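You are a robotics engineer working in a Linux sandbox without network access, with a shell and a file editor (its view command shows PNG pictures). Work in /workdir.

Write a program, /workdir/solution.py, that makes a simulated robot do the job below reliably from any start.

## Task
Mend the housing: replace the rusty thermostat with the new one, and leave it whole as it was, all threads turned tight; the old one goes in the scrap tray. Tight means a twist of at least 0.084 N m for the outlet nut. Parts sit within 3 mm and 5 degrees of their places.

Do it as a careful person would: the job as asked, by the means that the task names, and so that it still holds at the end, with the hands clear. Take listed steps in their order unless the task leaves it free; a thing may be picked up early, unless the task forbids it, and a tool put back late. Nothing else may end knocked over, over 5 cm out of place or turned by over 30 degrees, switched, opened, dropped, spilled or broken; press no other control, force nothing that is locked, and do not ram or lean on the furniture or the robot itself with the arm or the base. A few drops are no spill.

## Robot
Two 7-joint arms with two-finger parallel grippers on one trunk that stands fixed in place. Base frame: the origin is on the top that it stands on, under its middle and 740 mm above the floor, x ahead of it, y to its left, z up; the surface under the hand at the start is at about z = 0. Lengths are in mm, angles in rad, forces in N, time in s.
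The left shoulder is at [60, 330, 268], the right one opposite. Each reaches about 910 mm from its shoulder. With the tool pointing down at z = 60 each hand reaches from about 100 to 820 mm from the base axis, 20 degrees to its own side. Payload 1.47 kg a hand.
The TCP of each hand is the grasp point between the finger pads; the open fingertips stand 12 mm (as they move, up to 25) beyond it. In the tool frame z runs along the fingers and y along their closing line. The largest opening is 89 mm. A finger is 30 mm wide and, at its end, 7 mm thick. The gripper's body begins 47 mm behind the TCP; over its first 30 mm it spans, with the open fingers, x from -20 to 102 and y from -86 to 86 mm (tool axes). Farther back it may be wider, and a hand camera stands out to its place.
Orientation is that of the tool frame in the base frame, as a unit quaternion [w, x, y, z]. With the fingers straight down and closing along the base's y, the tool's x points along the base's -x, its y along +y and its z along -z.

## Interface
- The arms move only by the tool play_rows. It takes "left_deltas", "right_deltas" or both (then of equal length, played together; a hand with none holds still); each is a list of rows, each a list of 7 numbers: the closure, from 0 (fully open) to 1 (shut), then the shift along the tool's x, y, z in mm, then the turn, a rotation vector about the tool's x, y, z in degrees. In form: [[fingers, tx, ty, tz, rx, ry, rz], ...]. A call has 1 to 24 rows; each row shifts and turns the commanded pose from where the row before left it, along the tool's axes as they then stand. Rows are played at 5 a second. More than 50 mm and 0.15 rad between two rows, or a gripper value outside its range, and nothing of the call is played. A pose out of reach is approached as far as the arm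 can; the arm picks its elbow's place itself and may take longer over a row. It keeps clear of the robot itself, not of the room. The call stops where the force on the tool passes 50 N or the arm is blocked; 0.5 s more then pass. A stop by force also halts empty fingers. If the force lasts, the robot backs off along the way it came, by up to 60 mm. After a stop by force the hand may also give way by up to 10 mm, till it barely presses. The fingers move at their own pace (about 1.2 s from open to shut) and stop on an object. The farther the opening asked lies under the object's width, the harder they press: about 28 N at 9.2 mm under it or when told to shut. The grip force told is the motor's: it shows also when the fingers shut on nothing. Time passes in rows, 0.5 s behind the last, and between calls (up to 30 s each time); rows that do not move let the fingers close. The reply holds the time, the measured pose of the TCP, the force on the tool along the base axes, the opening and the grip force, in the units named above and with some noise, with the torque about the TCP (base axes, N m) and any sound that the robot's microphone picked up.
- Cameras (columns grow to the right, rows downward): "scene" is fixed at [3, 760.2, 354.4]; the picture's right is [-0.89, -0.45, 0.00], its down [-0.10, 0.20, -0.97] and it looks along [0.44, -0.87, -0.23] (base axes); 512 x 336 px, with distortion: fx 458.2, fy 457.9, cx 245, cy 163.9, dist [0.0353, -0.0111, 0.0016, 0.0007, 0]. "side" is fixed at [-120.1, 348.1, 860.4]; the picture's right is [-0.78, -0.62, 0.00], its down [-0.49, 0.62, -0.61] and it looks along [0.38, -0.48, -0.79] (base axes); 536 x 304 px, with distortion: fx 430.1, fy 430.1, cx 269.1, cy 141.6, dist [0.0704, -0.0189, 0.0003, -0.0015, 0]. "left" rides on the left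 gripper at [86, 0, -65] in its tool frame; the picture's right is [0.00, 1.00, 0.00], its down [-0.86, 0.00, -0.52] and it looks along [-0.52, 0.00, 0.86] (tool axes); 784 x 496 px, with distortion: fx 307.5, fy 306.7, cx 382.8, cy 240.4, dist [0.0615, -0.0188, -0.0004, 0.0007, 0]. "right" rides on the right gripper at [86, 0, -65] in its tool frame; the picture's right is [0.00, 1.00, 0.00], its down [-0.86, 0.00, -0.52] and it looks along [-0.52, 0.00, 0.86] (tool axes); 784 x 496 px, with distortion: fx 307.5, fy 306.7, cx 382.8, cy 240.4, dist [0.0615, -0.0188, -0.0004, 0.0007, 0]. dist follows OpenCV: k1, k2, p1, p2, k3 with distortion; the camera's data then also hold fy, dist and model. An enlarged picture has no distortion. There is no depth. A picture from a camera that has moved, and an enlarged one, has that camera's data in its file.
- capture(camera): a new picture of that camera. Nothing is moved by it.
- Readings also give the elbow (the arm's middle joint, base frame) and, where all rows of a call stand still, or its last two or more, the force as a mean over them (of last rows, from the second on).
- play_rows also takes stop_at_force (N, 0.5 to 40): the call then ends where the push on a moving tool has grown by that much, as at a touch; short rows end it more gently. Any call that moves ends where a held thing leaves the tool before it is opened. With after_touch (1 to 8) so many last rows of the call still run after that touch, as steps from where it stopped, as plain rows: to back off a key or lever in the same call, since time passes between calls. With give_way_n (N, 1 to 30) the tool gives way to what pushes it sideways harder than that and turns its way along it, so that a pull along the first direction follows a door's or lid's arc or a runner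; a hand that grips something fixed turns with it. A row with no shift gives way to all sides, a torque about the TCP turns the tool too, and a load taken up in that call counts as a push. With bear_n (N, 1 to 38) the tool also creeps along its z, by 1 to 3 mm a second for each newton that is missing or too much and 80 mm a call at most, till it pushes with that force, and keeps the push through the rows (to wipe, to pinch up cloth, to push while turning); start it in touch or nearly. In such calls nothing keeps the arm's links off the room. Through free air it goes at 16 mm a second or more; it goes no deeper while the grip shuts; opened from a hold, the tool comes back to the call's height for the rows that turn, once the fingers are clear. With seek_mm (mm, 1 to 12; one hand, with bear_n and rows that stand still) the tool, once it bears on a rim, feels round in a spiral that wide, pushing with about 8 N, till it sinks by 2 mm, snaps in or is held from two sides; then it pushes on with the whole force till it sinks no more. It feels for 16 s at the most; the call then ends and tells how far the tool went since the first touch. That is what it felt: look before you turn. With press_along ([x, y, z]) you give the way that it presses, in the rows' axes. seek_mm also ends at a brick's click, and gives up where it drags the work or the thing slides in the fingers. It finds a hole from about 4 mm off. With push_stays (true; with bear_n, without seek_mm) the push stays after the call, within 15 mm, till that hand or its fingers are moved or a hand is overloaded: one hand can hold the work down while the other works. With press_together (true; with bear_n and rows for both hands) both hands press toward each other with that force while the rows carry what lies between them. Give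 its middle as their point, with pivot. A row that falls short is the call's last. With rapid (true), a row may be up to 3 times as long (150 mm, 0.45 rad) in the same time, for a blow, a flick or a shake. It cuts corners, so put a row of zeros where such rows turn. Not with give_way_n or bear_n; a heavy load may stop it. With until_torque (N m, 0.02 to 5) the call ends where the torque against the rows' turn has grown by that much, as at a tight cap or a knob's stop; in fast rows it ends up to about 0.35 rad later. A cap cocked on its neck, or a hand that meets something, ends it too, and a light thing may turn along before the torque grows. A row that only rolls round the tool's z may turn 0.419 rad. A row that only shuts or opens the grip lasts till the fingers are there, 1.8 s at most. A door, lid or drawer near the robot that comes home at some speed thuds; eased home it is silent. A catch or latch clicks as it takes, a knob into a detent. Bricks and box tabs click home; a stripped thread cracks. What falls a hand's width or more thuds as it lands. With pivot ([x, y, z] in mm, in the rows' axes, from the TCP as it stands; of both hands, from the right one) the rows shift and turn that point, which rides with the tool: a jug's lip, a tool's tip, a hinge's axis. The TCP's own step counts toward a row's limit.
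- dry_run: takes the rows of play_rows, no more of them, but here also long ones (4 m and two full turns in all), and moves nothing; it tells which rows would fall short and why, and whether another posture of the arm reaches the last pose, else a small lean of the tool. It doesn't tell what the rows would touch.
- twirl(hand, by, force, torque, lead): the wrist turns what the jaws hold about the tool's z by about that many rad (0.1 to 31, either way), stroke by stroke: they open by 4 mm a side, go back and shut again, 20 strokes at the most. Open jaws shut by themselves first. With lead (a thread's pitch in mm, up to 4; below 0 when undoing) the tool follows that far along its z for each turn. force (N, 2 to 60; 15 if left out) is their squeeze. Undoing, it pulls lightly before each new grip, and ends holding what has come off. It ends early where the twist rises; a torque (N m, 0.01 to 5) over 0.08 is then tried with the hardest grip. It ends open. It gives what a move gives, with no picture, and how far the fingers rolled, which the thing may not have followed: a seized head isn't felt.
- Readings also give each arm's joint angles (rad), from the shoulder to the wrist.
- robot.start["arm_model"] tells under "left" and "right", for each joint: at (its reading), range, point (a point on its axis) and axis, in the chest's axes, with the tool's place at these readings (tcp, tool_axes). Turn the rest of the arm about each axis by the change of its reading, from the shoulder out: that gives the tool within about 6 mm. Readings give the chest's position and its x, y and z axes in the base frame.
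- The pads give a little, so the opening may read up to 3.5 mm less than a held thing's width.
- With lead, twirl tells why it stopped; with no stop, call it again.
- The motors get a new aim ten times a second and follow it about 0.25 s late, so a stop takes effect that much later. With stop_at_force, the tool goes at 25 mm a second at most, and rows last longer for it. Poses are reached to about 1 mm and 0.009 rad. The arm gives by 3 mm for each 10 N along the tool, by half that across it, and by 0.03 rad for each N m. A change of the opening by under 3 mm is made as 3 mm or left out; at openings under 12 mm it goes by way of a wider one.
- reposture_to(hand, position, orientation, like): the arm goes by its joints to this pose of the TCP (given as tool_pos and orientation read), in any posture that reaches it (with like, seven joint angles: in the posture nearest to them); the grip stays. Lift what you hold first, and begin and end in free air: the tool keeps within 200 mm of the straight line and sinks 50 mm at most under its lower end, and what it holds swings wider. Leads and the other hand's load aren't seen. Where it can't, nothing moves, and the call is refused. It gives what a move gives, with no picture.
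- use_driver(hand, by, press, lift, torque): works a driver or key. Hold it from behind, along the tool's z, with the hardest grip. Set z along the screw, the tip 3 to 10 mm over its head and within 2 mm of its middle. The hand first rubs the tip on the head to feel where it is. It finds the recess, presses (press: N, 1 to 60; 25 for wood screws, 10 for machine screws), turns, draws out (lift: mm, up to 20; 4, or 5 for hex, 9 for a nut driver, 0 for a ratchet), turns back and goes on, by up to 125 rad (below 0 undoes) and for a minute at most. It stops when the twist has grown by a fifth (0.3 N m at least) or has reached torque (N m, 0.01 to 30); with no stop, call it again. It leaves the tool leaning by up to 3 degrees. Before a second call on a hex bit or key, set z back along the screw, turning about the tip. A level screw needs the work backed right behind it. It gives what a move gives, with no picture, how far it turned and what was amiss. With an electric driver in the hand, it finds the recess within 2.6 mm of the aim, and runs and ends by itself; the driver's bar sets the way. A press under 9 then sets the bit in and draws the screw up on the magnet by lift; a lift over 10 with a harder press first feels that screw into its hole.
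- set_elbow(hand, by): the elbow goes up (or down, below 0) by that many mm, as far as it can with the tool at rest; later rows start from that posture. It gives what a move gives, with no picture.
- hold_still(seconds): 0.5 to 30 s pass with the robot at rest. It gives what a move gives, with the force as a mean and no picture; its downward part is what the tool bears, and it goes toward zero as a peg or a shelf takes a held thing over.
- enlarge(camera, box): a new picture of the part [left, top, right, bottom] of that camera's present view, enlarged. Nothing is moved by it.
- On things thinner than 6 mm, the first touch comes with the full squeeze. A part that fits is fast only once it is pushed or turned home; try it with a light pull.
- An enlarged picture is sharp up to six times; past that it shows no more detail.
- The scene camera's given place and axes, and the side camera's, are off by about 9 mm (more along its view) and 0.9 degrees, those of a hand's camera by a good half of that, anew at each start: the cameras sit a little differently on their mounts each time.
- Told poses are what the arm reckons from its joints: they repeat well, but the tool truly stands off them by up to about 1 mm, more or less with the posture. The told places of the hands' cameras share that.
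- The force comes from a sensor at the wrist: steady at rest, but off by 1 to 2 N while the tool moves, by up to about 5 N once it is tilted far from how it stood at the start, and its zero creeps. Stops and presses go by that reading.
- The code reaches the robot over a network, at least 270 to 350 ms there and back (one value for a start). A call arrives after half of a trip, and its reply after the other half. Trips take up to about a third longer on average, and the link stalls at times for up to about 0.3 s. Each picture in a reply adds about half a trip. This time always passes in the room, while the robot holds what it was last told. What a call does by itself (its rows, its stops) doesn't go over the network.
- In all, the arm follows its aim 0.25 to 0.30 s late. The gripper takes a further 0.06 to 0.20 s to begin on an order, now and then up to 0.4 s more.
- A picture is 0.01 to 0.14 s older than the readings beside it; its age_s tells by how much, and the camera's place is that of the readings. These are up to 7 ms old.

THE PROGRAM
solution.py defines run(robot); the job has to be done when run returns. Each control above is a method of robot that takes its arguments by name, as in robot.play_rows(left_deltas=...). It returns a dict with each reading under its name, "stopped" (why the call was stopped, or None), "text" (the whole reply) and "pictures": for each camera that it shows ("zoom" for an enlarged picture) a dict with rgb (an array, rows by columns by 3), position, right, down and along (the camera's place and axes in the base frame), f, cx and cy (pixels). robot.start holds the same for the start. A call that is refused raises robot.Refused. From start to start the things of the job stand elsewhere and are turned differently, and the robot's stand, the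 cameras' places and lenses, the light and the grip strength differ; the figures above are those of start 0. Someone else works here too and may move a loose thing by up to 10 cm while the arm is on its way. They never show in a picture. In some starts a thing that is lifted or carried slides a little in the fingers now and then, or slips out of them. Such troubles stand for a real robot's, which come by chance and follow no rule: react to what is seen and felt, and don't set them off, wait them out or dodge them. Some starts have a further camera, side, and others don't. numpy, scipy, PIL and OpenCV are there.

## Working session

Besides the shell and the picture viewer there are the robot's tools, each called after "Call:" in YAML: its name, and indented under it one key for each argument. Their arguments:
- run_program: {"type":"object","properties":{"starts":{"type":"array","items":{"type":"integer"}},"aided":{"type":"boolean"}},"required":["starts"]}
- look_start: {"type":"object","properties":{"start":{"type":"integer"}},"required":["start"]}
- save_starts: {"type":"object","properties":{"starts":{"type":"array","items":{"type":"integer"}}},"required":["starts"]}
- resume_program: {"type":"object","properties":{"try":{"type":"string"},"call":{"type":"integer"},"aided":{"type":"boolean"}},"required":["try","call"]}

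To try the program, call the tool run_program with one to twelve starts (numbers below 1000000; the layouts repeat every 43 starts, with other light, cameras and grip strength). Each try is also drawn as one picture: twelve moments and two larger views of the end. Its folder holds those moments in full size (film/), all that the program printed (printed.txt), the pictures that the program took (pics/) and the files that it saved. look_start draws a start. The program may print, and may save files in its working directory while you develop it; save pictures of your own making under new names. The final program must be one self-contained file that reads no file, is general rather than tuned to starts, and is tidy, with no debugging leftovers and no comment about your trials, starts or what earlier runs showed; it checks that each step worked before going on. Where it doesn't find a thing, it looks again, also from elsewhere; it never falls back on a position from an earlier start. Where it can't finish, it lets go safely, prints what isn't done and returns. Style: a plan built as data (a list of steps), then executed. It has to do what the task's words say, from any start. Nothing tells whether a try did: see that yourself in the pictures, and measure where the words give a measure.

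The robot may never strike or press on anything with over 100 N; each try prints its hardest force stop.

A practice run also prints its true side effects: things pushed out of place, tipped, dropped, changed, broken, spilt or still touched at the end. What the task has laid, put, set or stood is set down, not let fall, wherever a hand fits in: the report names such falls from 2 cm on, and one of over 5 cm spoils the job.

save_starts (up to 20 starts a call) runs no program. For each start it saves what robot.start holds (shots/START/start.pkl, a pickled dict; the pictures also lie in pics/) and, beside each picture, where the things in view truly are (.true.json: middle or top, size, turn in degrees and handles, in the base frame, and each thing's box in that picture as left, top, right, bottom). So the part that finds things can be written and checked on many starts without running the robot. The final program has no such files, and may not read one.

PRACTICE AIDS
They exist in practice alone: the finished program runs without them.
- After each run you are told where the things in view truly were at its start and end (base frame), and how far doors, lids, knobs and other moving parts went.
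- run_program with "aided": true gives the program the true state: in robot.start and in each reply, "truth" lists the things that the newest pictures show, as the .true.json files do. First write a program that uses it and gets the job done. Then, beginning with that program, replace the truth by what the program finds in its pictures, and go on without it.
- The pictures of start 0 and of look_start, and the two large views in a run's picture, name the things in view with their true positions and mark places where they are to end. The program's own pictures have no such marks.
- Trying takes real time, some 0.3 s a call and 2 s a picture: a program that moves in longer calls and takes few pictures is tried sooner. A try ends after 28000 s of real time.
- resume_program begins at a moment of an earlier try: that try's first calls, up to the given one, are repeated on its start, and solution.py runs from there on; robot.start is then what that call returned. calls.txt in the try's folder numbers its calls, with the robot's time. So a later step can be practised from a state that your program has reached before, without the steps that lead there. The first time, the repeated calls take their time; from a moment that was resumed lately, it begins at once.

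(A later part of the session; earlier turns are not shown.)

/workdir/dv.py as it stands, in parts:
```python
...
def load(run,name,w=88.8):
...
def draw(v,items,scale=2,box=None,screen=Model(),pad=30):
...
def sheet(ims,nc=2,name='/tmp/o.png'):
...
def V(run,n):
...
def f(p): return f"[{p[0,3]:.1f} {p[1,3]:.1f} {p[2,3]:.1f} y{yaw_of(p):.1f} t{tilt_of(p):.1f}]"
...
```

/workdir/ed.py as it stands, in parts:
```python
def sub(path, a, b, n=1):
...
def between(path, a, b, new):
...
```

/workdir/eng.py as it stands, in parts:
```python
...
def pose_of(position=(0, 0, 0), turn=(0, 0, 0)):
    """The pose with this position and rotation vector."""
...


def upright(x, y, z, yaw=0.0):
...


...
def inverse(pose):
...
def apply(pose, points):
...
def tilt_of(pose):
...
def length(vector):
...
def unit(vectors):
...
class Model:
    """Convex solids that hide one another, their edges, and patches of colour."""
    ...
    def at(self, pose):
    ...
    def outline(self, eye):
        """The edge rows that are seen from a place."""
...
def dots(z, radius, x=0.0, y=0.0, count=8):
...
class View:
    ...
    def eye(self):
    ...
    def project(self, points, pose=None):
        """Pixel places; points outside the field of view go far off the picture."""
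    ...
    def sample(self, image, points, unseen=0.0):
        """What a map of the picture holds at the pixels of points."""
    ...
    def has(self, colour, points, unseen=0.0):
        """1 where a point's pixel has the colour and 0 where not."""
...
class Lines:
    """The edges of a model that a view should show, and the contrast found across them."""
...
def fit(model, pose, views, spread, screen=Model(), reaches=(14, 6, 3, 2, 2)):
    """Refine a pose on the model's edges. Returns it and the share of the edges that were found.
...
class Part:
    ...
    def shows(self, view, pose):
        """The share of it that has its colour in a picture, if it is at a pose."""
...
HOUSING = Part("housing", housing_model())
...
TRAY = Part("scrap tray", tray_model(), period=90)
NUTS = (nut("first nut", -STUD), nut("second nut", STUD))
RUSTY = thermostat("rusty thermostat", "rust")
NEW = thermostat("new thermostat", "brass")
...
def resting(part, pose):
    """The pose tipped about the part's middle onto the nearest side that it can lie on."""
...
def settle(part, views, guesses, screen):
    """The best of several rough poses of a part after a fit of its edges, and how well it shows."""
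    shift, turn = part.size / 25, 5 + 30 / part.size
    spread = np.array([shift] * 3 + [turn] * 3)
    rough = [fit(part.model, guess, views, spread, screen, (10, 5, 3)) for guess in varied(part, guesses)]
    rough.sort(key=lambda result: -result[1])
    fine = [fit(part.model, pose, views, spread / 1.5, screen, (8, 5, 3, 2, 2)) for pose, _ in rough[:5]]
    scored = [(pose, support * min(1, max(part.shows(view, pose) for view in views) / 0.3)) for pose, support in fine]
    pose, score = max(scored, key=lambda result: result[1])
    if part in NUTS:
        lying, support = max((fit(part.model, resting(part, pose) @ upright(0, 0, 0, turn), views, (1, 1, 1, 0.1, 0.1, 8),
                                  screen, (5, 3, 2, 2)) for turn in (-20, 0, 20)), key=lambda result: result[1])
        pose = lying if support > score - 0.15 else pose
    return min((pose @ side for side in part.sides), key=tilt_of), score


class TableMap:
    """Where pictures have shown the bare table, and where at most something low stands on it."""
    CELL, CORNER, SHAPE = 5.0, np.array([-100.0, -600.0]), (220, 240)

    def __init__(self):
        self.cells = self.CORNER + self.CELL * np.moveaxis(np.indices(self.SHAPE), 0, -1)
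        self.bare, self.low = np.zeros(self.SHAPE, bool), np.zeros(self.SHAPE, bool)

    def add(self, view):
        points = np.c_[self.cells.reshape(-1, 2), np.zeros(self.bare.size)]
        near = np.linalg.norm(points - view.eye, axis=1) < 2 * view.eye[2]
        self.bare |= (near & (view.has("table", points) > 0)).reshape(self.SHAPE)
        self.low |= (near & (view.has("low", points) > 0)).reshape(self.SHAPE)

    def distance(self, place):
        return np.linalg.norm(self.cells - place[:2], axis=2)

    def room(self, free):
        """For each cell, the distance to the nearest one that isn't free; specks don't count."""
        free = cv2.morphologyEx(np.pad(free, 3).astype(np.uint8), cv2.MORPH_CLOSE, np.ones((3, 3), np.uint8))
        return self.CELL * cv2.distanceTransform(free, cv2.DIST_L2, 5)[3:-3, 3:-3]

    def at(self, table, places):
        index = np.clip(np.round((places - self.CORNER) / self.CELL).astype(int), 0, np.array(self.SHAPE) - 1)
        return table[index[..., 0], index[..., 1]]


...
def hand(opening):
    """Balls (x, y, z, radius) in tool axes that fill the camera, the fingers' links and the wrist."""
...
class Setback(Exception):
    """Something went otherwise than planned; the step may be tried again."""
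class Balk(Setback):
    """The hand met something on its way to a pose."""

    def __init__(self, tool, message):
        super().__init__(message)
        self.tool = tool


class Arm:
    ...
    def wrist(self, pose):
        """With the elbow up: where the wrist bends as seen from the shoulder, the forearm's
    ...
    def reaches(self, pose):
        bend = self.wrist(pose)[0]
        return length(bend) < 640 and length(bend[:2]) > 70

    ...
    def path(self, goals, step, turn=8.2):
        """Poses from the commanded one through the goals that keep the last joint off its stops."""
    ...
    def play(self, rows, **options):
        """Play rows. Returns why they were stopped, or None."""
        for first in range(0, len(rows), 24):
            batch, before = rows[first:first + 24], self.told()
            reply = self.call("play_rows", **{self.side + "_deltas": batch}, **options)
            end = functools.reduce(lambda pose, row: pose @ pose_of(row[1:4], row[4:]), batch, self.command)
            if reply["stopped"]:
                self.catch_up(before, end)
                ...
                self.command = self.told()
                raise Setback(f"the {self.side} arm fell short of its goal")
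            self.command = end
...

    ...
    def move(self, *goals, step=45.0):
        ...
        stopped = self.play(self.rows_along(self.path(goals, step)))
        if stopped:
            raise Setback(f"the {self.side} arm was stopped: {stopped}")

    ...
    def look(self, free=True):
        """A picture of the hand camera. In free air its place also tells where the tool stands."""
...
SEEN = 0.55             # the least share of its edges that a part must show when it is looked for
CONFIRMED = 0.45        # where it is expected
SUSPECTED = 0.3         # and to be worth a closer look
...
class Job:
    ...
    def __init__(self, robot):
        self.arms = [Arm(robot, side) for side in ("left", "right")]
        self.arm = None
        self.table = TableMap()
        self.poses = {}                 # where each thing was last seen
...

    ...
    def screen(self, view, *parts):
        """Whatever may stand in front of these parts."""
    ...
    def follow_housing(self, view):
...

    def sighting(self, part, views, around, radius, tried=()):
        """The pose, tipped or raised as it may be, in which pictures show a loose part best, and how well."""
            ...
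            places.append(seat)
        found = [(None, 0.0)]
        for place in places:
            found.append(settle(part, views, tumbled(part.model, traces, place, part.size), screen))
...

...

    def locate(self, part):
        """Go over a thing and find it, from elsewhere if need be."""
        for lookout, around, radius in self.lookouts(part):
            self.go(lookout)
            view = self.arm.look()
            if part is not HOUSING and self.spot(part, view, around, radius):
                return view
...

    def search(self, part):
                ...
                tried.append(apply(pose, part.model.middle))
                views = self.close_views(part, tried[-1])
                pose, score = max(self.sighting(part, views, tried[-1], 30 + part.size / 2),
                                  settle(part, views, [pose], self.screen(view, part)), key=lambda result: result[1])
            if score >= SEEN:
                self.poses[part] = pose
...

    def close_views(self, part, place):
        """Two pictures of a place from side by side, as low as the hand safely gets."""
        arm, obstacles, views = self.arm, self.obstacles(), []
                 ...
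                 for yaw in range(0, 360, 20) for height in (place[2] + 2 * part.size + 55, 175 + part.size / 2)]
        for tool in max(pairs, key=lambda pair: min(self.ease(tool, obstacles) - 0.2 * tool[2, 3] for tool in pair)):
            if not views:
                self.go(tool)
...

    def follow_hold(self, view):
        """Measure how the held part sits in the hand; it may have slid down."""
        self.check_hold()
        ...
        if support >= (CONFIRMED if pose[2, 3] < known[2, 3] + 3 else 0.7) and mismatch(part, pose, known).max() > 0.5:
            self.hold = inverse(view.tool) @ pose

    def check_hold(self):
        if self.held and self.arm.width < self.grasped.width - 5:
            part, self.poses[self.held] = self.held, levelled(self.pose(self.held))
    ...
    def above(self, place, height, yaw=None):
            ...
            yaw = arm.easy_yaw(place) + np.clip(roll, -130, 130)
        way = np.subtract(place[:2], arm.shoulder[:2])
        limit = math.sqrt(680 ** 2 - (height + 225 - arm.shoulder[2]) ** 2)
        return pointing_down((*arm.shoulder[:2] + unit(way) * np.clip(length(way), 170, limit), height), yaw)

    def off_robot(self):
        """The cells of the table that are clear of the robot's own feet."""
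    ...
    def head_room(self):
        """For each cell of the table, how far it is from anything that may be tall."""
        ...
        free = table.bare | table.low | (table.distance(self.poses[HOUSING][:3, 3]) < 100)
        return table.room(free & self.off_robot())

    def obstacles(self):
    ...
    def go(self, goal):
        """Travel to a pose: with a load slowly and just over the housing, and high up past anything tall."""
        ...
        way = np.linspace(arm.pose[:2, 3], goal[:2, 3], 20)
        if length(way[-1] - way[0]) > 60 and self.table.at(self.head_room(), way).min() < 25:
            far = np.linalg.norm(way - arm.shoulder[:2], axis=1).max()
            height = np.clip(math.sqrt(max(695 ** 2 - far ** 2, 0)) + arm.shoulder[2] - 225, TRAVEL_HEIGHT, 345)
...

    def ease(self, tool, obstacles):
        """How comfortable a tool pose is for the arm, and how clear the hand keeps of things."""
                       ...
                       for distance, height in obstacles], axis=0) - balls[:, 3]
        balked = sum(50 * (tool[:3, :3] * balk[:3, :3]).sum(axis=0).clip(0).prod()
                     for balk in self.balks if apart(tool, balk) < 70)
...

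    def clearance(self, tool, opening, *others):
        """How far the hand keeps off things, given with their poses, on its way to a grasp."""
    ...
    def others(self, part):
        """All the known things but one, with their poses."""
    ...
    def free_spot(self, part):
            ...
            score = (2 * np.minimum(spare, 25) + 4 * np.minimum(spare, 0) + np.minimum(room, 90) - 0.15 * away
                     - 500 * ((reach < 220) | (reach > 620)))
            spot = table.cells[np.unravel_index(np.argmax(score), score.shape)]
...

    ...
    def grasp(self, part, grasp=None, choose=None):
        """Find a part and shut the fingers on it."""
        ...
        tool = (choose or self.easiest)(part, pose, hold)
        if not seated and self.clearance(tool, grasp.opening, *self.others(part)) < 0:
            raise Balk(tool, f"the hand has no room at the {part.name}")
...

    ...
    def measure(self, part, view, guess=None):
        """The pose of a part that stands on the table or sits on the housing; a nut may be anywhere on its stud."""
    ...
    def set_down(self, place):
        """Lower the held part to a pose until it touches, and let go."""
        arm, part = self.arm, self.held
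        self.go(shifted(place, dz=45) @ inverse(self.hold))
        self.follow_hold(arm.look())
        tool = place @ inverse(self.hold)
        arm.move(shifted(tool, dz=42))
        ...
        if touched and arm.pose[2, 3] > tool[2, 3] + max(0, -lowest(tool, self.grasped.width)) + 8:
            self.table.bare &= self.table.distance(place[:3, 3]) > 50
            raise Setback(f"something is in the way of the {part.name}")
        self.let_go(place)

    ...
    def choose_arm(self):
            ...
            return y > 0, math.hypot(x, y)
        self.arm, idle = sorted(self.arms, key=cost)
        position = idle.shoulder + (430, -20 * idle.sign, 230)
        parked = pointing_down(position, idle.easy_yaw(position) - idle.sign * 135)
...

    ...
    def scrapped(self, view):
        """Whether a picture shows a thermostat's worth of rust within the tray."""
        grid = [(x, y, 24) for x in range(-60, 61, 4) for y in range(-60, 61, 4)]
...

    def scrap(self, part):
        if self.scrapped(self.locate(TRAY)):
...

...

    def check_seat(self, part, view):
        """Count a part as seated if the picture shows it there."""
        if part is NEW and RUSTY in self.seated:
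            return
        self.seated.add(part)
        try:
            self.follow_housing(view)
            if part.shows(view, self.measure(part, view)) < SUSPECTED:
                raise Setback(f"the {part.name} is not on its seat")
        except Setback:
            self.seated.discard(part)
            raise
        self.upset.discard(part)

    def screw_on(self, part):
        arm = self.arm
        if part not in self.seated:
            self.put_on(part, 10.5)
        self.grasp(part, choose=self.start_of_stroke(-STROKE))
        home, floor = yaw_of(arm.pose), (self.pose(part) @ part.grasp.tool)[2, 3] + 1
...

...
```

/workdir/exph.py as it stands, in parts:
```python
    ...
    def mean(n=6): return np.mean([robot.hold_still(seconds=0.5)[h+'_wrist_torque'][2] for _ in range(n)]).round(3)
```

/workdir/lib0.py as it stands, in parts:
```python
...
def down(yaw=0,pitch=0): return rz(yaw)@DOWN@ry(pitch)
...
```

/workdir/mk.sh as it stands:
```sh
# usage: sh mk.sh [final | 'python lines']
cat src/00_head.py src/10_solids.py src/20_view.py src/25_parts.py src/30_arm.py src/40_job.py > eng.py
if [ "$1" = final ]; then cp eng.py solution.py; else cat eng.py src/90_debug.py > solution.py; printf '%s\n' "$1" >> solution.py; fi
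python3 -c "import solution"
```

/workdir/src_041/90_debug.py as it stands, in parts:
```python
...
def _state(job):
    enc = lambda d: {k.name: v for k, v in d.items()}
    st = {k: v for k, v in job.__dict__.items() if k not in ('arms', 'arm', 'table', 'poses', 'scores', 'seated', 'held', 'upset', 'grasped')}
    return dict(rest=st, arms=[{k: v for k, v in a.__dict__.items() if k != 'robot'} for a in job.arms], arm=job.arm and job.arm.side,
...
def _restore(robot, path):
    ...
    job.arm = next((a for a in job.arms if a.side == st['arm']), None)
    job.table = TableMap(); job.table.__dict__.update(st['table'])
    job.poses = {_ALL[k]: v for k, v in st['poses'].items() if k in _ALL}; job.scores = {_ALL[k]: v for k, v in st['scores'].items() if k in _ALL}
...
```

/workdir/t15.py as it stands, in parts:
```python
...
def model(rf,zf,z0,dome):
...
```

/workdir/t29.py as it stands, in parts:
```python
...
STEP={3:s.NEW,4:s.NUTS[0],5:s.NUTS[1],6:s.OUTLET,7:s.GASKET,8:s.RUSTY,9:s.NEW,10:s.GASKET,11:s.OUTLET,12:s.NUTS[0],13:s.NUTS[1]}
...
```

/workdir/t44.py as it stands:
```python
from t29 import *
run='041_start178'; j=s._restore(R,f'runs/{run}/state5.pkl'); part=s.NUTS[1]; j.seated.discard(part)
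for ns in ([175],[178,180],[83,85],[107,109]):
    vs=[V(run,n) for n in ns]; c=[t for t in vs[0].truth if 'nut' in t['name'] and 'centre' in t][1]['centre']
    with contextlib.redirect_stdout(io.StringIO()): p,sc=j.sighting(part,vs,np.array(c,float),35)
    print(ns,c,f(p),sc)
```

```bash
cd /workdir && sed -i 's/L=s.lumps(.*$/L=[]/' t31.py && (python3 t31.py 'lambda i,n:i%2==0' > /tmp/a.txt 2>&1 &  python3 t31.py 'lambda i,n:i%2==1' > /tmp/b.txt 2>&1 &) ; sleep 8; python3 - <<'E'
from ed import *
# scrapped
between('J','''        """Whether a picture shows a thermostat's worth''','    def scrap(','''        """Whether a picture shows a solid disc of rust within the tray."""
        disc = np.r_[dots(24, 17, count=16), dots(24, 11, count=10), dots(24, 5, count=4)]
        places = (self.poses[TRAY] @ upright(x, y, 0) for x in range(-48, 49, 3) for y in range(-48, 49, 3))
        return RUSTY not in self.seated and any(view.has("rust", apply(place, disc)).mean() > 0.85 for place in places)

''')
# head room
sub('J','''        return table.room(free & self.off_robot())
''','''        room = table.room(free & self.off_robot())
        _, islands = cv2.connectedComponents((room > 10).astype(np.uint8))
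        mainland = islands == table.at(islands, self.poses[HOUSING][:2, 3])
        return room * cv2.dilate(mainland.astype(np.uint8), np.ones((5, 5), np.uint8))
''')
sub('J','''        if length(way[-1] - way[0]) > 60 and self.table.at(self.head_room(), way).min() < 25:
''','''        room = self.table.at(self.head_room(), way)
        if length(way[-1] - way[0]) > 60 and room.min() < (min(15, room[0], room[-1]) if self.held else 25):
''')
# gaps / ease
between('J','    def ease(self, tool, obstacles):','        balked = sum','''    def gaps(self, tool, obstacles):
        """How far the parts of the hand and the wrist keep from things."""
        arm, shape = self.arm, hand(30)
        balls = np.r_[np.c_[apply(tool, shape[:, :3]), shape[:, 3]], [[*arm.shoulder + arm.wrist(tool)[0], 65]]]
        return np.min([np.hypot(self.table.at(distance, balls[:, :2]), np.maximum(balls[:, 2] - height, 0))
                       for distance, height in obstacles], axis=0) - balls[:, 3]

    def ease(self, tool, obstacles):
        """How comfortable a tool pose is for the arm, and how clear the hand keeps of things."""
        arm, gaps, roll = self.arm, self.gaps(tool, obstacles), abs(self.arm.roll(tool))
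''')
between('J','''        for tool in max(pairs, key''','            if not views:','''        pairs = [pair for pair in pairs if all(self.gaps(tool, obstacles).min() > 0 for tool in pair)]
        for tool in max(pairs, default=[],
                        key=lambda pair: min(self.ease(tool, obstacles) - 0.2 * tool[2, 3] for tool in pair)):
''')
sub('J','as low as the hand safely gets."""','as low as the hand safely gets; none if it can\'t."""')
sub('J','''                views = self.close_views(part, tried[-1])
''','''                views = self.close_views(part, tried[-1])
                if not views:
                    continue
''')
# look-outs that fall short
sub('J','''            self.go(lookout)
            view = self.arm.look()
''','''            view = self.look_from(lookout)
''',2)
sub('J','''    def locate(self, part):''','''    def look_from(self, lookout):
        """A picture from a pose, or from as near it as the arm gets."""
        with contextlib.suppress(Balk):
            self.go(lookout)
        return self.arm.look()

    def locate(self, part):''')
sub('A','''                raise Setback(f"the {self.side} arm fell short of its goal")''','''                raise Balk(end, f"the {self.side} arm fell short of its goal")''')
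sub('A','''        if stopped:
            raise Setback(f"the {self.side} arm was stopped: {stopped}")''','''        if stopped and "blocked" in stopped:
            raise Balk(goals[-1], f"the {self.side} arm was blocked")
        if stopped:
            raise Setback(f"the {self.side} arm was stopped: {stopped}")''')
sub('A','"""The hand met something on its way to a pose."""','"""The hand could not get to a pose."""')
sub('A','return length(bend) < 640 and length(bend[:2]) > 70','return 105 < length(bend) < 640 and length(bend[:2]) > 70')
sub('J','''        if not seated and self.clearance(tool, grasp.opening, *self.others(part)) < 0:''','''        if not seated and (self.clearance(tool, grasp.opening, *self.others(part)) < 0 or not arm.reaches(tool)):''')
sub('J','''        self.arm = None
        self.table''','''        self.arm, self.idle = None, None
        self.table''')
sub('J','''        self.arm, idle = sorted(self.arms, key=cost)
''','''        self.arm, self.idle = _, idle = sorted(self.arms, key=cost)
''')
sub('J','''        way = np.subtract(place[:2], arm.shoulder[:2])
        limit''','''        aside = np.subtract(place[:2], self.idle.shoulder[:2])
        way = self.idle.shoulder[:2] + unit(aside) * max(length(aside), 200) - arm.shoulder[:2]
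        limit''')
sub('J','''                     - 500 * ((reach < 220) | (reach > 620)))''','''                     - 500 * ((reach < 220) | (reach > 620) | (table.distance(self.idle.shoulder) < 215)))''')
sub('D',"('arms', 'arm', 'table',","('arms', 'arm', 'idle', 'table',")
sub('D',"    job.table = TableMap(); job","    job.idle = next((a for a in job.arms if a.side != st['arm']), None)\n    job.table = TableMap(); job")
# hold not confirmed
sub('J','''        """Measure how the held part sits in the hand; it may have slid down."""''','''        """Measure how the held part sits in the hand; it may have slid down. Returns whether it was seen."""''')
sub('J','''            self.hold = inverse(view.tool) @ pose

    def check_hold''','''            self.hold = inverse(view.tool) @ pose
        return support >= CONFIRMED

    def check_hold''')
sub('J','''        """Lower the held part to a pose until it touches, and let go."""''','''        """Lower the held part to a pose until it touches, and let go. One that has swung round touches early."""''')
sub('J','''        self.follow_hold(arm.look())
        tool = place''','''        seen = self.follow_hold(arm.look())
        tool = place''')
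sub('J','''            self.table.bare &= self.table.distance(place[:3, 3]) > 50
            raise Setback(f"something is in the way of the {part.name}")
''','''            if seen:
                self.table.bare &= self.table.distance(place[:3, 3]) > 50
                raise Setback(f"something is in the way of the {part.name}")
            self.upset.add(part)
''')
# seat check
between('J','    def check_seat(','    def screw_on','''    def check_seat(self, part, view):
        """Count a part as seated if the picture shows it there, and not askew after a fall."""
        if part is NEW and RUSTY in self.seated:
            return
        fallen = part in self.upset - self.seated
        self.seated.add(part)
        try:
            self.follow_housing(view)
            if part.shows(view, self.measure(part, view)) < SUSPECTED:
                raise Setback(f"the {part.name} is not on its seat")
            pose, score = self.sighting(part, [view], self.pose(part)[:3, 3], 40) if fallen else (None, 0)
            if score > SEEN and tilt_of(pose) > 15:
                raise Setback(f"the {part.name} lies askew on the housing")
        except Setback:
            self.seated.discard(part)
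            raise
        self.upset.discard(part)

''')
E
sleep 200; sort -n /tmp/a.txt /tmp/b.txt | sed 's/lump.*|/|/' | cut -c1-130
```

```text
0 start130 47 first nut [583 -34   5] 0 | [582.4 -33.3 0.0 y-62.0 t0.0] 0.88 10s
1 start130 300 second nut [405 112   5] 0 | [404.1 112.0 10.5 y-71.2 t180.0] 0.94 10s
2 start130 360 second nut [554 -75   5] 0 | [554.2 -74.9 0.1 y55.1 t0.0] 0.9 14s
3 start131 19 new thermostat [338 -23  21] 0 | [337.8 -22.7 -0.1 y38.7 t0.9] 0.88 13s
4 start131 129 outlet [ 681 -100   26] 141 | [657.7 -80.5 51.4 y-81.3 t141.0] 0.8 16s
5 start134 253 outlet [313  69  41] 69 | [275.9 57.7 39.6 y-21.7 t68.7] 0.83 15s
6 start137 210 gasket [202 -39   9] 9 | [203.8 -50.7 6.4 y-173.8 t10.1] 0.95 11s
7 start140 163 rusty thermostat [269 -49  22] 64 | [261.5 -65.3 11.7 y-108.0 t62.7] 0.57 12s
8 start142 81 second nut [277  -4  18] 90 | [282.9 -2.6 18.0 y23.7 t90.0] 0.88 11s
9 start146 20 new thermostat [330 -67  21] 0 | [328.9 -66.6 0.1 y-162.3 t0.9] 0.9 11s
10 start146 163 rusty thermostat [652   9  23] 63 | [640.4 25.5 13.8 y-168.5 t63.8] 0.76 14s
11 start146 279 outlet [ 434 -177   26] 141 | [408.4 -159.2 51.4 y-174.0 t141.3] 0.86 14s
12 start146 304 outlet [526 -86  38] 53 | [562.7 -78.8 29.0 y115.7 t53.0] 0.69 18s
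13 start146 424 second nut [298 196   5] 0 | [296.7 195.6 0.1 y-64.2 t0.0] 0.84 12s
14 start150 55 first nut [399  31   5] 0 | [399.3 31.1 0.3 y-58.0 t0.0] 0.84 9s
15 start150 312 second nut [484 -94   5] 0 | [484.5 -94.0 11.2 y7.5 t180.0] 0.84 12s
16 start150 335 second nut [415 -35   5] 0 | [415.3 -34.8 0.9 y122.8 t0.0] 0.92 14s
17 start156 43 first nut [356   8   5] 0 | [356.2 6.9 0.9 y-104.9 t0.0] 0.92 11s
18 start156 80 second nut [303  66   5] 0 | [303.9 65.9 -0.5 y-124.9 t0.0] 0.85 10s
19 start158 55 first nut [294 185   5] 0 | [295.0 184.2 0.7 y157.4 t0.0] 0.87 11s
20 start158 141 outlet [ 297 -178   26] 141 | [287.7 -150.0 51.5 y149.4 t141.3] 0.83 17s
21 start158 164 outlet [ 136 -157   26] 141 | [106.0 -159.1 51.7 y-135.0 t141.1] 0.87 14s
22 start158 190 outlet [272 -76  38] 57 | [290.6 -111.1 30.3 y61.3 t57.0] 0.82 15s
23 start158 324 outlet [375  85  26] 141 | [398.3 103.8 51.3 y81.1 t141.5] 0.9 14s
24 start158 348 outlet [231 -78  38] 53 | [240.3 -116.3 28.5 y29.3 t52.9] 0.77 15s
25 start158 478 second nut [331  89   5] 0 | [331.0 88.2 10.4 y-18.8 t180.0] 0.9 14s
26 start161 247 outlet [531 113  41] 39 | [548.8 143.8 23.0 y150.2 t38.7] 0.77 19s
27 start161 282 outlet [ 652 -128   37] 0 | [638.3 -119.5 0.1 y-122.5 t0.2] 0.85 17s
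29 start55 197 outlet [351 -87  26] 141 | [373.7 -67.8 51.2 y81.7 t141.3] 0.88 18s
```

```bash
cd /workdir && cat > t45.py <<'E'
from t29 import *
C=pickle.load(open('cases.pkl','rb')); ims=[]
for i in (1,15,25,2):
    run,st,far,close,name,c,tilt=C[i]
    for n in close:
        v=V(run,n); p=v.project(np.array([c],float))[0].astype(int); print(run,n,[t for t in v.truth if 'nut' in t['name'] and 'centre' in t and length(np.array(t['centre'])-c)<10])
        ims.append(cv2.resize(v.rgb[p[1]-30:p[1]+30,p[0]-30:p[0]+30],(400,400),interpolation=cv2.INTER_CUBIC))
sheet(ims,4)
E
python3 t45.py | cut -c1-250
```

```text
040_start130 300 [{'name': 'outlet nut', 'centre': [405.0, 112.0, 5.0], 'size': [13.0, 15.0, 10.0], 'yaw': 174.0, 'tilt': 0, 'foot_top_z': [0.0, 10.0]}]
040_start130 302 [{'name': 'outlet nut', 'centre': [405.0, 112.0, 5.0], 'size': [13.0, 15.0, 10.0], 'yaw': 174.0, 'tilt': 0, 'foot_top_z': [0.0, 10.0]}]
040_start150 312 [{'name': 'outlet nut', 'centre': [484.0, -94.0, 5.0], 'size': [13.0, 15.0, 10.0], 'yaw': -161.0, 'tilt': 0, 'foot_top_z': [0.0, 10.0]}]
040_start150 314 [{'name': 'outlet nut', 'centre': [484.0, -94.0, 5.0], 'size': [13.0, 15.0, 10.0], 'yaw': -161.0, 'tilt': 0, 'foot_top_z': [0.0, 10.0]}]
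040_start158 478 [{'name': 'outlet nut', 'centre': [331.0, 89.0, 5.0], 'size': [13.0, 15.0, 10.0], 'yaw': 100.0, 'tilt': 0, 'foot_top_z': [0.0, 10.0]}]
040_start158 480 [{'name': 'outlet nut', 'centre': [331.0, 89.0, 5.0], 'size': [13.0, 15.0, 10.0], 'yaw': 100.0, 'tilt': 0, 'foot_top_z': [0.0, 10.0]}]
040_start130 360 [{'name': 'outlet nut', 'centre': [554.0, -75.0, 5.0], 'size': [13.0, 15.0, 10.0], 'yaw': 56.0, 'tilt': 0, 'foot_top_z': [0.0, 10.0]}]
040_start130 362 [{'name': 'outlet nut', 'centre': [554.0, -75.0, 5.0], 'size': [13.0, 15.0, 10.0], 'yaw': 56.0, 'tilt': 0, 'foot_top_z': [0.0, 10.0]}]
```

View /tmp/o.png

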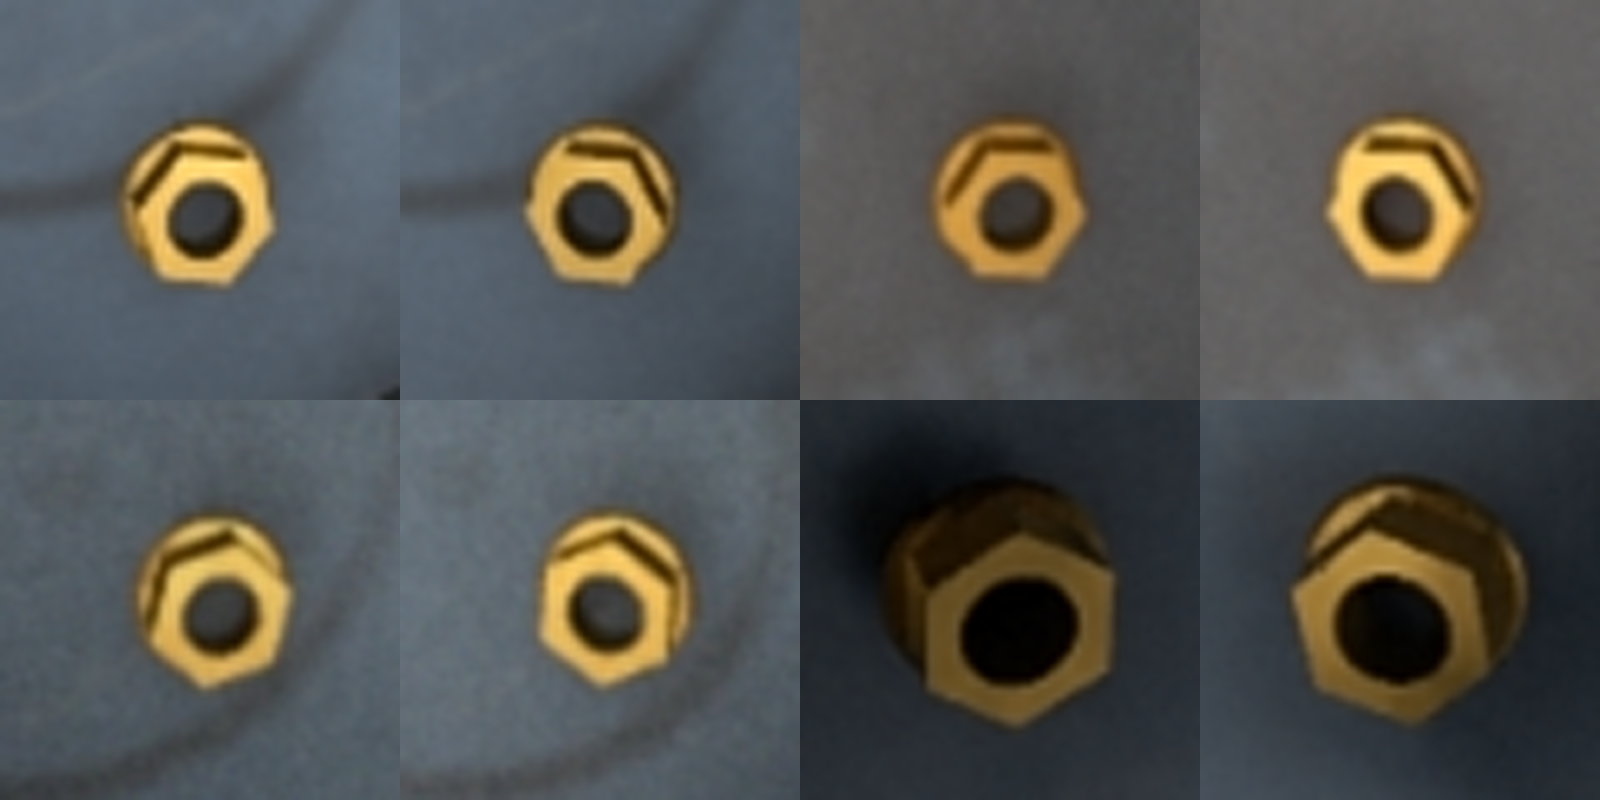

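```bash
cd /workdir && cat > t46.py <<'E'
from t29 import *
C=pickle.load(open('cases.pkl','rb'))
cs=[(c[0],c[3],c[5],c[6]) for c in C if 'nut' in c[4] and c[6]==0]+[('041_start178',ns,np.array(c,float),180) for ns,c in (([178,180],(390,-198,5)),([83,85],(304,14,5)),([107,109],(365,61,5)),([152,154],(367,41,5)))]
M=s.NUTS[0].model
for run,ns,c,tilt in cs:
    vs=[V(run,n) for n in ns]; out=[]
    for base in (np.eye(4),pose_of((0,0,10.3),(180,0,0))):
        with contextlib.redirect_stdout(io.StringIO()):
            p,sup=max((s.fit(M,upright(c[0],c[1],0,y)@base,vs,(1,1,1,.1,.1,8),s.Model(),(5,3,2,2)) for y in (0,20,40)),key=lambda r:r[1])
        n=sum(len(Lines(v,M,p,2,Model()).points) for v in vs); out.append((round(sup,2),n))
    ring_=apply(p,np.r_[dots(0,5.4,count=24),dots(0,6.3,count=24),dots(0,7.2,count=24)])
    sd=[np.round(np.diff(np.percentile(v.sample(v.tone.mean(2),ring_),[4,50]))[0],2) for v in vs]
    print(run,ns,tilt,'z%.0f'%vs[0].eye[2],out,[round(n*(q-.5),1) for q,n in out],sd)
E
python3 t46.py; sort -n /tmp/a.txt /tmp/b.txt | sed 's/lump.*|/|/' | cut -c1-130 | tail -14
```

```text
040_start130 [47, 49] 0 z152 [(0.86, 179), (0.65, 98)] [64.4, 14.7] [np.float64(0.68), np.float64(0.63)]
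040_start130 [300, 302] 0 z245 [(0.86, 181), (0.94, 91)] [65.2, 40.0] [np.float64(0.48), np.float64(0.6)]
040_start130 [360, 362] 0 z151 [(0.91, 178), (0.63, 99)] [73.0, 12.9] [np.float64(0.56), np.float64(0.65)]
040_start146 [424, 426] 0 z147 [(0.82, 179), (0.57, 99)] [57.3, 6.9] [np.float64(0.28), np.float64(0.55)]
040_start150 [55, 57] 0 z149 [(0.84, 178), (0.6, 98)] [60.5, 9.8] [np.float64(0.54), np.float64(0.39)]
040_start150 [312, 314] 0 z243 [(0.82, 173), (0.89, 92)] [55.4, 35.9] [np.float64(0.5), np.float64(0.55)]
040_start150 [335, 337] 0 z243 [(0.92, 184), (0.93, 85)] [77.3, 36.6] [np.float64(0.36), np.float64(0.43)]
040_start156 [43, 45] 0 z242 [(0.91, 183), (0.92, 87)] [75.0, 36.5] [np.float64(0.38), np.float64(0.52)]
040_start156 [80, 82] 0 z148 [(0.84, 178), (0.61, 99)] [60.5, 10.9] [np.float64(0.35), np.float64(0.35)]
040_start158 [55, 57] 0 z235 [(0.86, 181), (0.9, 87)] [65.2, 34.8] [np.float64(0.4), np.float64(0.33)]
040_start158 [478, 480] 0 z235 [(0.88, 183), (0.89, 84)] [69.5, 32.8] [np.float64(0.56), np.float64(0.41)]
038_start31 [320, 322] 0 z149 [(0.91, 178), (0.72, 99)] [73.0, 21.8] [np.float64(0.65), np.float64(0.56)]
038_start50 [249, 251] 0 z149 [(0.95, 178), (0.67, 96)] [80.1, 16.3] [np.float64(0.68), np.float64(0.82)]
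038_start73 [82, 84] 0 z238 [(0.88, 182), (0.88, 83)] [69.2, 31.5] [np.float64(0.55), np.float64(0.41)]
041_start178 [178, 180] 180 z150 [(0.35, 178), (0.77, 98)] [-26.7, 26.5] [np.float64(0.06), np.float64(0.15)]
041_start178 [83, 85] 180 z247 [(0.39, 180), (0.87, 84)] [-19.8, 31.1] [np.float64(0.1), np.float64(0.14)]
041_start178 [107, 109] 180 z146 [(0.32, 178), (0.75, 101)] [-32.0, 25.2] [np.float64(0.19), np.float64(0.17)]
041_start178 [152, 154] 180 z148 [(0.32, 178), (0.73, 102)] [-32.0, 23.5] [np.float64(0.21), np.float64(0.16)]
19 start158 55 first nut [294 185   5] 0 | [295.0 184.2 0.7 y157.4 t0.0] 0.87 11s
20 start158 141 outlet [ 297 -178   26] 141 | [287.7 -150.0 51.5 y149.4 t141.3] 0.83 17s
21 start158 164 outlet [ 136 -157   26] 141 | [106.0 -159.1 51.7 y-135.0 t141.1] 0.87 14s
22 start158 190 outlet [272 -76  38] 57 | [290.6 -111.1 30.3 y61.3 t57.0] 0.82 15s
23 start158 324 outlet [375  85  26] 141 | [398.3 103.8 51.3 y81.1 t141.5] 0.9 14s
24 start158 348 outlet [231 -78  38] 53 | [240.3 -116.3 28.5 y29.3 t52.9] 0.77 15s
25 start158 478 second nut [331  89   5] 0 | [331.0 88.2 10.4 y-18.8 t180.0] 0.9 14s
26 start161 247 outlet [531 113  41] 39 | [548.8 143.8 23.0 y150.2 t38.7] 0.77 19s
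27 start161 282 outlet [ 652 -128   37] 0 | [638.3 -119.5 0.1 y-122.5 t0.2] 0.85 17s
28 start55 115 outlet [ 533 -200   26] 141 | [513.9 -177.3 51.1 y172.7 t141.3] 0.87 18s
29 start55 197 outlet [351 -87  26] 141 | [373.7 -67.8 51.2 y81.7 t141.3] 0.88 18s
30 start55 258 outlet [ 504 -147   26] 141 | [533.7 -147.0 51.3 y40.7 t141.3] 0.83 16s
31 start55 282 outlet [369 -87  26] 141 | [397.4 -97.1 51.1 y21.2 t141.6] 0.88 17s
33 start55 141 outlet [ 563 -206   26] 141 | [569.3 -177.4 50.8 y-144.3 t141.3] 0.88 19s
```

```bash
cd /workdir && python3 - <<'E'
from ed import *
between('P','''    if part in NUTS:
        lying''','class TableMap','''    if part in NUTS:
        pose = nut_side(part, views, pose, score, screen)
    return min((pose @ side for side in part.sides), key=tilt_of), score


def nut_side(part, views, pose, score, screen):
    """A nut looks much the same from either end and a little tilted: the pose that explains the most edges."""
    guesses = [resting(part, pose) @ end @ upright(0, 0, 0, turn)
               for end in (np.eye(4), pose_of(2 * part.model.middle, (180, 0, 0))) for turn in (-20, 0, 20)]
    found = [fit(part.model, guess, views, (1, 1, 1, 0.1, 0.1, 8), screen, (5, 3, 2, 2)) for guess in guesses]
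    edges = lambda pose: len(part.model.outline(apply(inverse(pose), views[0].eye)))
    return max(found + [(pose, score - 0.15)], key=lambda result: edges(result[0]) * (result[1] - 0.5))[0]


''')
E
sh mk.sh ''; sleep 45; python3 t44.py;  sort -n /tmp/a.txt /tmp/b.txt | sed 's/lump.*|/|/' | cut -c1-130 | tail -10; (python3 t31.py 'lambda i,n:"nut" in n and i<17' > /tmp/a.txt &  python3 t31.py 'lambda i,n:"nut" in n and i>=17' > /tmp/b.txt; wait); sort -n /tmp/a.txt /tmp/b.txt | sed 's/lump.*|/|/' | cut -c1-130
```

```text
[175] [390.0, -198.0, 5.0] [390.1 -198.5 9.8 y-172.5 t180.0] 0.8121629337437641
[178, 180] [390.0, -198.0, 5.0] [390.1 -198.3 10.2 y28.0 t180.0] 0.7173800939278333
[83, 85] [304.0, 14.0, 5.0] [303.7 13.5 10.4 y-130.9 t180.0] 0.9009215521490253
[107, 109] [365.0, 61.0, 5.0] [364.6 60.7 9.1 y99.7 t180.0] 0.7931869745146168
32 start55 115 outlet [ 533 -200   26] 141 | [513.8 -177.5 51.1 y172.7 t141.1] 0.84 18s
33 start55 141 outlet [ 563 -206   26] 141 | [569.3 -177.4 50.8 y-144.3 t141.3] 0.88 19s
34 start55 161 outlet [ 445 -106   26] 141 | [427.1 -81.9 51.4 y168.4 t141.0] 0.79 14s
35 start55 186 outlet [ 513 -168   38] 55 | [547.2 -186.5 29.7 y35.3 t54.7] 0.73 18s
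36 start20 23 new thermostat [ 461 -125   22] 64 | [442.1 -124.8 12.6 y1.0 t62.7] 0.69 16s
37 start31 19 new thermostat [263  97  22] 64 | [244.9 90.6 12.7 y-47.8 t64.0] 0.74 12s
38 start31 320 second nut [280  49   5] 0 | [280.2 49.0 -0.1 y19.4 t0.1] 0.92 9s
39 start50 249 first nut [370  -1   5] 0 | [369.8 -1.3 0.9 y-172.8 t0.0] 0.95 13s
40 start73 82 second nut [240 201   5] 0 | [240.0 200.0 12.4 y0.1 t180.0] 0.88 10s
41 start73 183 new thermostat [364 246  23] 63 | [348.9 235.7 13.6 y143.8 t63.8] 0.77 14s
0 start130 47 first nut [583 -34   5] 0 | [582.4 -33.3 0.0 y-62.0 t0.0] 0.88 14s
1 start130 300 second nut [405 112   5] 0 | [404.3 112.3 0.6 y109.0 t0.0] 0.94 9s
2 start130 360 second nut [554 -75   5] 0 | [554.2 -74.9 0.1 y55.1 t0.0] 0.9 12s
8 start142 81 second nut [277  -4  18] 90 | [273.1 -6.5 17.8 y-159.2 t90.0] 0.88 11s
13 start146 424 second nut [298 196   5] 0 | [296.7 195.6 0.1 y-64.2 t0.0] 0.84 11s
14 start150 55 first nut [399  31   5] 0 | [399.3 31.1 0.3 y-58.0 t0.0] 0.84 11s
15 start150 312 second nut [484 -94   5] 0 | [484.5 -93.8 1.2 y-170.6 t0.0] 0.84 8s
16 start150 335 second nut [415 -35   5] 0 | [415.3 -34.8 0.9 y122.8 t0.0] 0.92 12s
17 start156 43 first nut [356   8   5] 0 | [356.2 6.9 0.9 y-104.9 t0.0] 0.92 14s
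18 start156 80 second nut [303  66   5] 0 | [303.9 65.9 -0.5 y-124.9 t0.0] 0.85 11s
19 start158 55 first nut [294 185   5] 0 | [295.0 184.1 0.7 y161.2 t0.0] 0.87 14s
25 start158 478 second nut [331  89   5] 0 | [331.2 88.1 0.7 y163.2 t0.0] 0.9 10s
38 start31 320 second nut [280  49   5] 0 | [280.2 49.0 -0.1 y19.4 t0.1] 0.92 14s
39 start50 249 first nut [370  -1   5] 0 | [369.8 -1.3 0.9 y-172.8 t0.0] 0.95 9s
40 start73 82 second nut [240 201   5] 0 | [240.0 200.0 1.8 y176.6 t0.0] 0.88 14s
```

```bash
cd /workdir && cat > t47.py <<'E'
from t29 import *
import os
C=pickle.load(open('cases.pkl','rb')); run,st,far,close,name,c,tilt=C[8]; ims=[]; part=STEP[st]
j=s._restore(R,f'runs/{run}/state{st}.pkl'); j.seated.discard(part); vs=[V(run,n) for n in close]
with contextlib.redirect_stdout(io.StringIO()): p,sc=j.sighting(part,vs,c,35)
print(f(p))
sheet([draw(v,[(part.model,p)],pad=15) for v in vs])
def chk(run,st,n,part):
    j=s._restore(R,f'runs/{run}/state{st}.pkl'); j.seated.discard(part); j.upset.add(part); j.held=None
    with contextlib.redirect_stdout(io.StringIO()):
        try: j.check_seat(part,V(run,n)); r='seated'
        except s.Setback as e: r=str(e)
    print(run,n,part.name,r,flush=True)
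chk('041_start140',9,192,s.NEW)
for d in sorted(glob.glob('runs/038_start*'))[:4]:
    run=d[5:]; log=open(d+'/log.txt').read()
    steps={int(m[1]):int(m[2]) for m in re.finditer(r'=== STEP (\d+) .* after call (\d+)',log)}
    ns=sorted(int(os.path.basename(p)[1:-4]) for p in glob.glob(f'{d}/v*.pkl'))
    for st,part in ((6,s.OUTLET),(7,s.GASKET)): chk(run,st,min(n for n in ns if n>steps[st]),part)
    chk(run,8,[n for n in ns if n>steps[8]][1],s.RUSTY)
    chk(run,10,max(n for n in ns if n<=steps[10]),s.NEW)
E
python3 t47.py
```

```text
[273.1 -6.4 17.1 y-159.2 t90.0]
041_start140 192 new thermostat the new thermostat lies askew on the housing
038_start115 83 outlet seated
038_start115 119 gasket seated
038_start115 141 rusty thermostat the rusty thermostat lies askew on the housing
038_start115 180 new thermostat seated
038_start20 111 outlet seated
038_start20 143 gasket the gasket lies askew on the housing
038_start20 165 rusty thermostat seated
038_start20 213 new thermostat seated
038_start31 107 outlet seated
038_start31 135 gasket the gasket lies askew on the housing
038_start31 157 rusty thermostat seated
038_start31 198 new thermostat seated
038_start50 89 outlet seated
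038_start50 123 gasket seated
038_start50 145 rusty thermostat seated
038_start50 188 new thermostat seated
```

View /tmp/o.png

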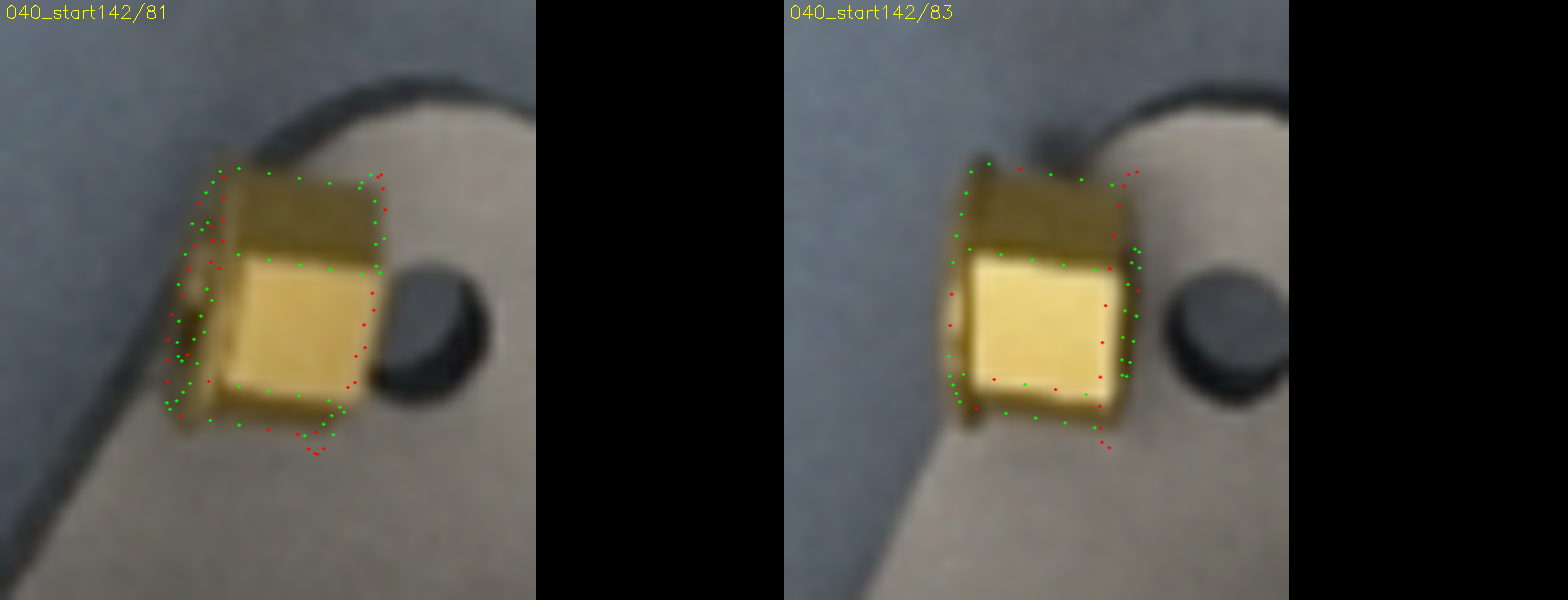

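```bash
cd /workdir && python3 - <<'E'
from ed import *
sub('P','''    edges = lambda pose: len(part.model.outline(apply(inverse(pose), views[0].eye)))
''','''    edges = lambda pose: sum(len(part.model.outline(apply(inverse(pose), view.eye))) for view in views)
''')
sub('J','''    def sighting(self, part, views, around, radius, tried=()):''','''    def sighting(self, part, views, around, radius, tried=(), guess=None):''')
sub('J','''        found = [(None, 0.0)]
''','''        found = [(None, 0.0) if guess is None else settle(part, views, [guess], screen)]
''')
sub('J','''                pose, score = max(self.sighting(part, views, tried[-1], 30 + part.size / 2),
                                  settle(part, views, [pose], self.screen(view, part)), key=lambda result: result[1])
''','''                pose, score = self.sighting(part, views, tried[-1], 30 + part.size / 2, guess=pose)
''')
sub('J','''            pose, score = self.sighting(part, [view], self.pose(part)[:3, 3], 40) if fallen else (None, 0)
            if score > SEEN and tilt_of(pose) > 15:
''','''            seat = self.pose(part)
            if fallen and tilt_of(self.sighting(part, [view], seat[:3, 3], 40, guess=seat)[0]) > 15:
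''')
E
sh mk.sh ''; python3 t47.py &  python3 t44.py; python3 t31.py 'lambda i,n:i in (1,15,25,40)'| sed 's/lump.*|/|/'; wait
```

```text
[282.9 -2.3 16.8 y23.5 t90.0]
041_start140 192 new thermostat the new thermostat lies askew on the housing
[175] [390.0, -198.0, 5.0] [390.1 -198.5 9.8 y-172.5 t180.0] 0.8121629337437641
[178, 180] [390.0, -198.0, 5.0] [390.1 -198.3 10.2 y28.0 t180.0] 0.7173800939278333
[83, 85] [304.0, 14.0, 5.0] [303.7 13.5 10.4 y-130.9 t180.0] 0.9009215521490253
[107, 109] [365.0, 61.0, 5.0] [364.6 60.7 9.1 y99.7 t180.0] 0.7931869745146168
038_start115 83 outlet seated
038_start115 119 gasket seated
038_start115 141 rusty thermostat the rusty thermostat lies askew on the housing
038_start115 180 new thermostat seated
038_start20 111 outlet seated
1 start130 300 second nut [405 112   5] 0 | [404.3 112.3 0.6 y109.0 t0.0] 0.94 13s
15 start150 312 second nut [484 -94   5] 0 | [484.5 -93.8 1.2 y-170.6 t0.0] 0.84 10s
25 start158 478 second nut [331  89   5] 0 | [331.2 88.1 0.7 y163.2 t0.0] 0.9 12s
40 start73 82 second nut [240 201   5] 0 | [240.0 200.0 1.8 y176.6 t0.0] 0.88 9s
038_start20 143 gasket the gasket lies askew on the housing
038_start20 165 rusty thermostat seated
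038_start20 213 new thermostat seated
038_start31 107 outlet seated
038_start31 135 gasket the gasket lies askew on the housing
038_start31 157 rusty thermostat seated
038_start31 198 new thermostat seated
038_start50 89 outlet seated
038_start50 123 gasket seated
038_start50 145 rusty thermostat seated
038_start50 188 new thermostat seated
```

```bash
cd /workdir && cat > t48.py <<'E'
from t29 import *
ims=[]
for run,st,n,part in (('038_start115',8,141,s.RUSTY),('038_start20',7,143,s.GASKET),('038_start31',7,135,s.GASKET),('041_start140',9,192,s.NEW)):
    j=s._restore(R,f'runs/{run}/state{st}.pkl'); v=V(run,n); j.seated.add(part)
    with contextlib.redirect_stdout(io.StringIO()):
        j.follow_housing(v); seat=j.pose(part); a=j.sighting(part,[v],seat[:3,3],40); b=s.settle(part,[v],[seat],j.screen(v,part)); m=j.measure(part,v); c=s.fit(part.model,m,[v],(1,1,1,.2,.2,5),j.screen(v,part),(3,2,2))
    print(run,part.name,f(a[0]),round(a[1],2),'seat',f(b[0]),round(b[1],2),f(c[0]),round(c[1],2)); ims+= [draw(v,[(part.model,a[0])]),draw(v,[(part.model,b[0])])]
sheet(ims,4)
E
python3 t48.py
```

```text
038_start115 rusty thermostat [229.9 51.1 88.2 y48.7 t178.0] 0.75 seat [230.1 50.7 35.8 y-89.2 t1.4] 0.71 [229.5 50.4 36.0 y-88.7 t0.1] 0.71
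038_start20 gasket [546.1 25.9 42.4 y1.6 t29.3] 0.85 seat [550.6 30.1 61.1 y-1.6 t0.3] 0.81 [550.7 30.2 61.3 y-1.6 t0.0] 0.8
038_start31 gasket [439.8 22.3 32.3 y4.6 t42.1] 0.83 seat [450.3 30.3 61.6 y0.0 t0.3] 0.78 [450.3 30.3 61.4 y-0.0 t0.0] 0.78
041_start140 new thermostat [231.6 71.8 59.0 y-86.1 t58.3] 0.86 seat [233.8 52.9 37.6 y-86.2 t7.8] 0.49 [231.2 49.9 35.3 y-85.4 t0.0] 0.54
```

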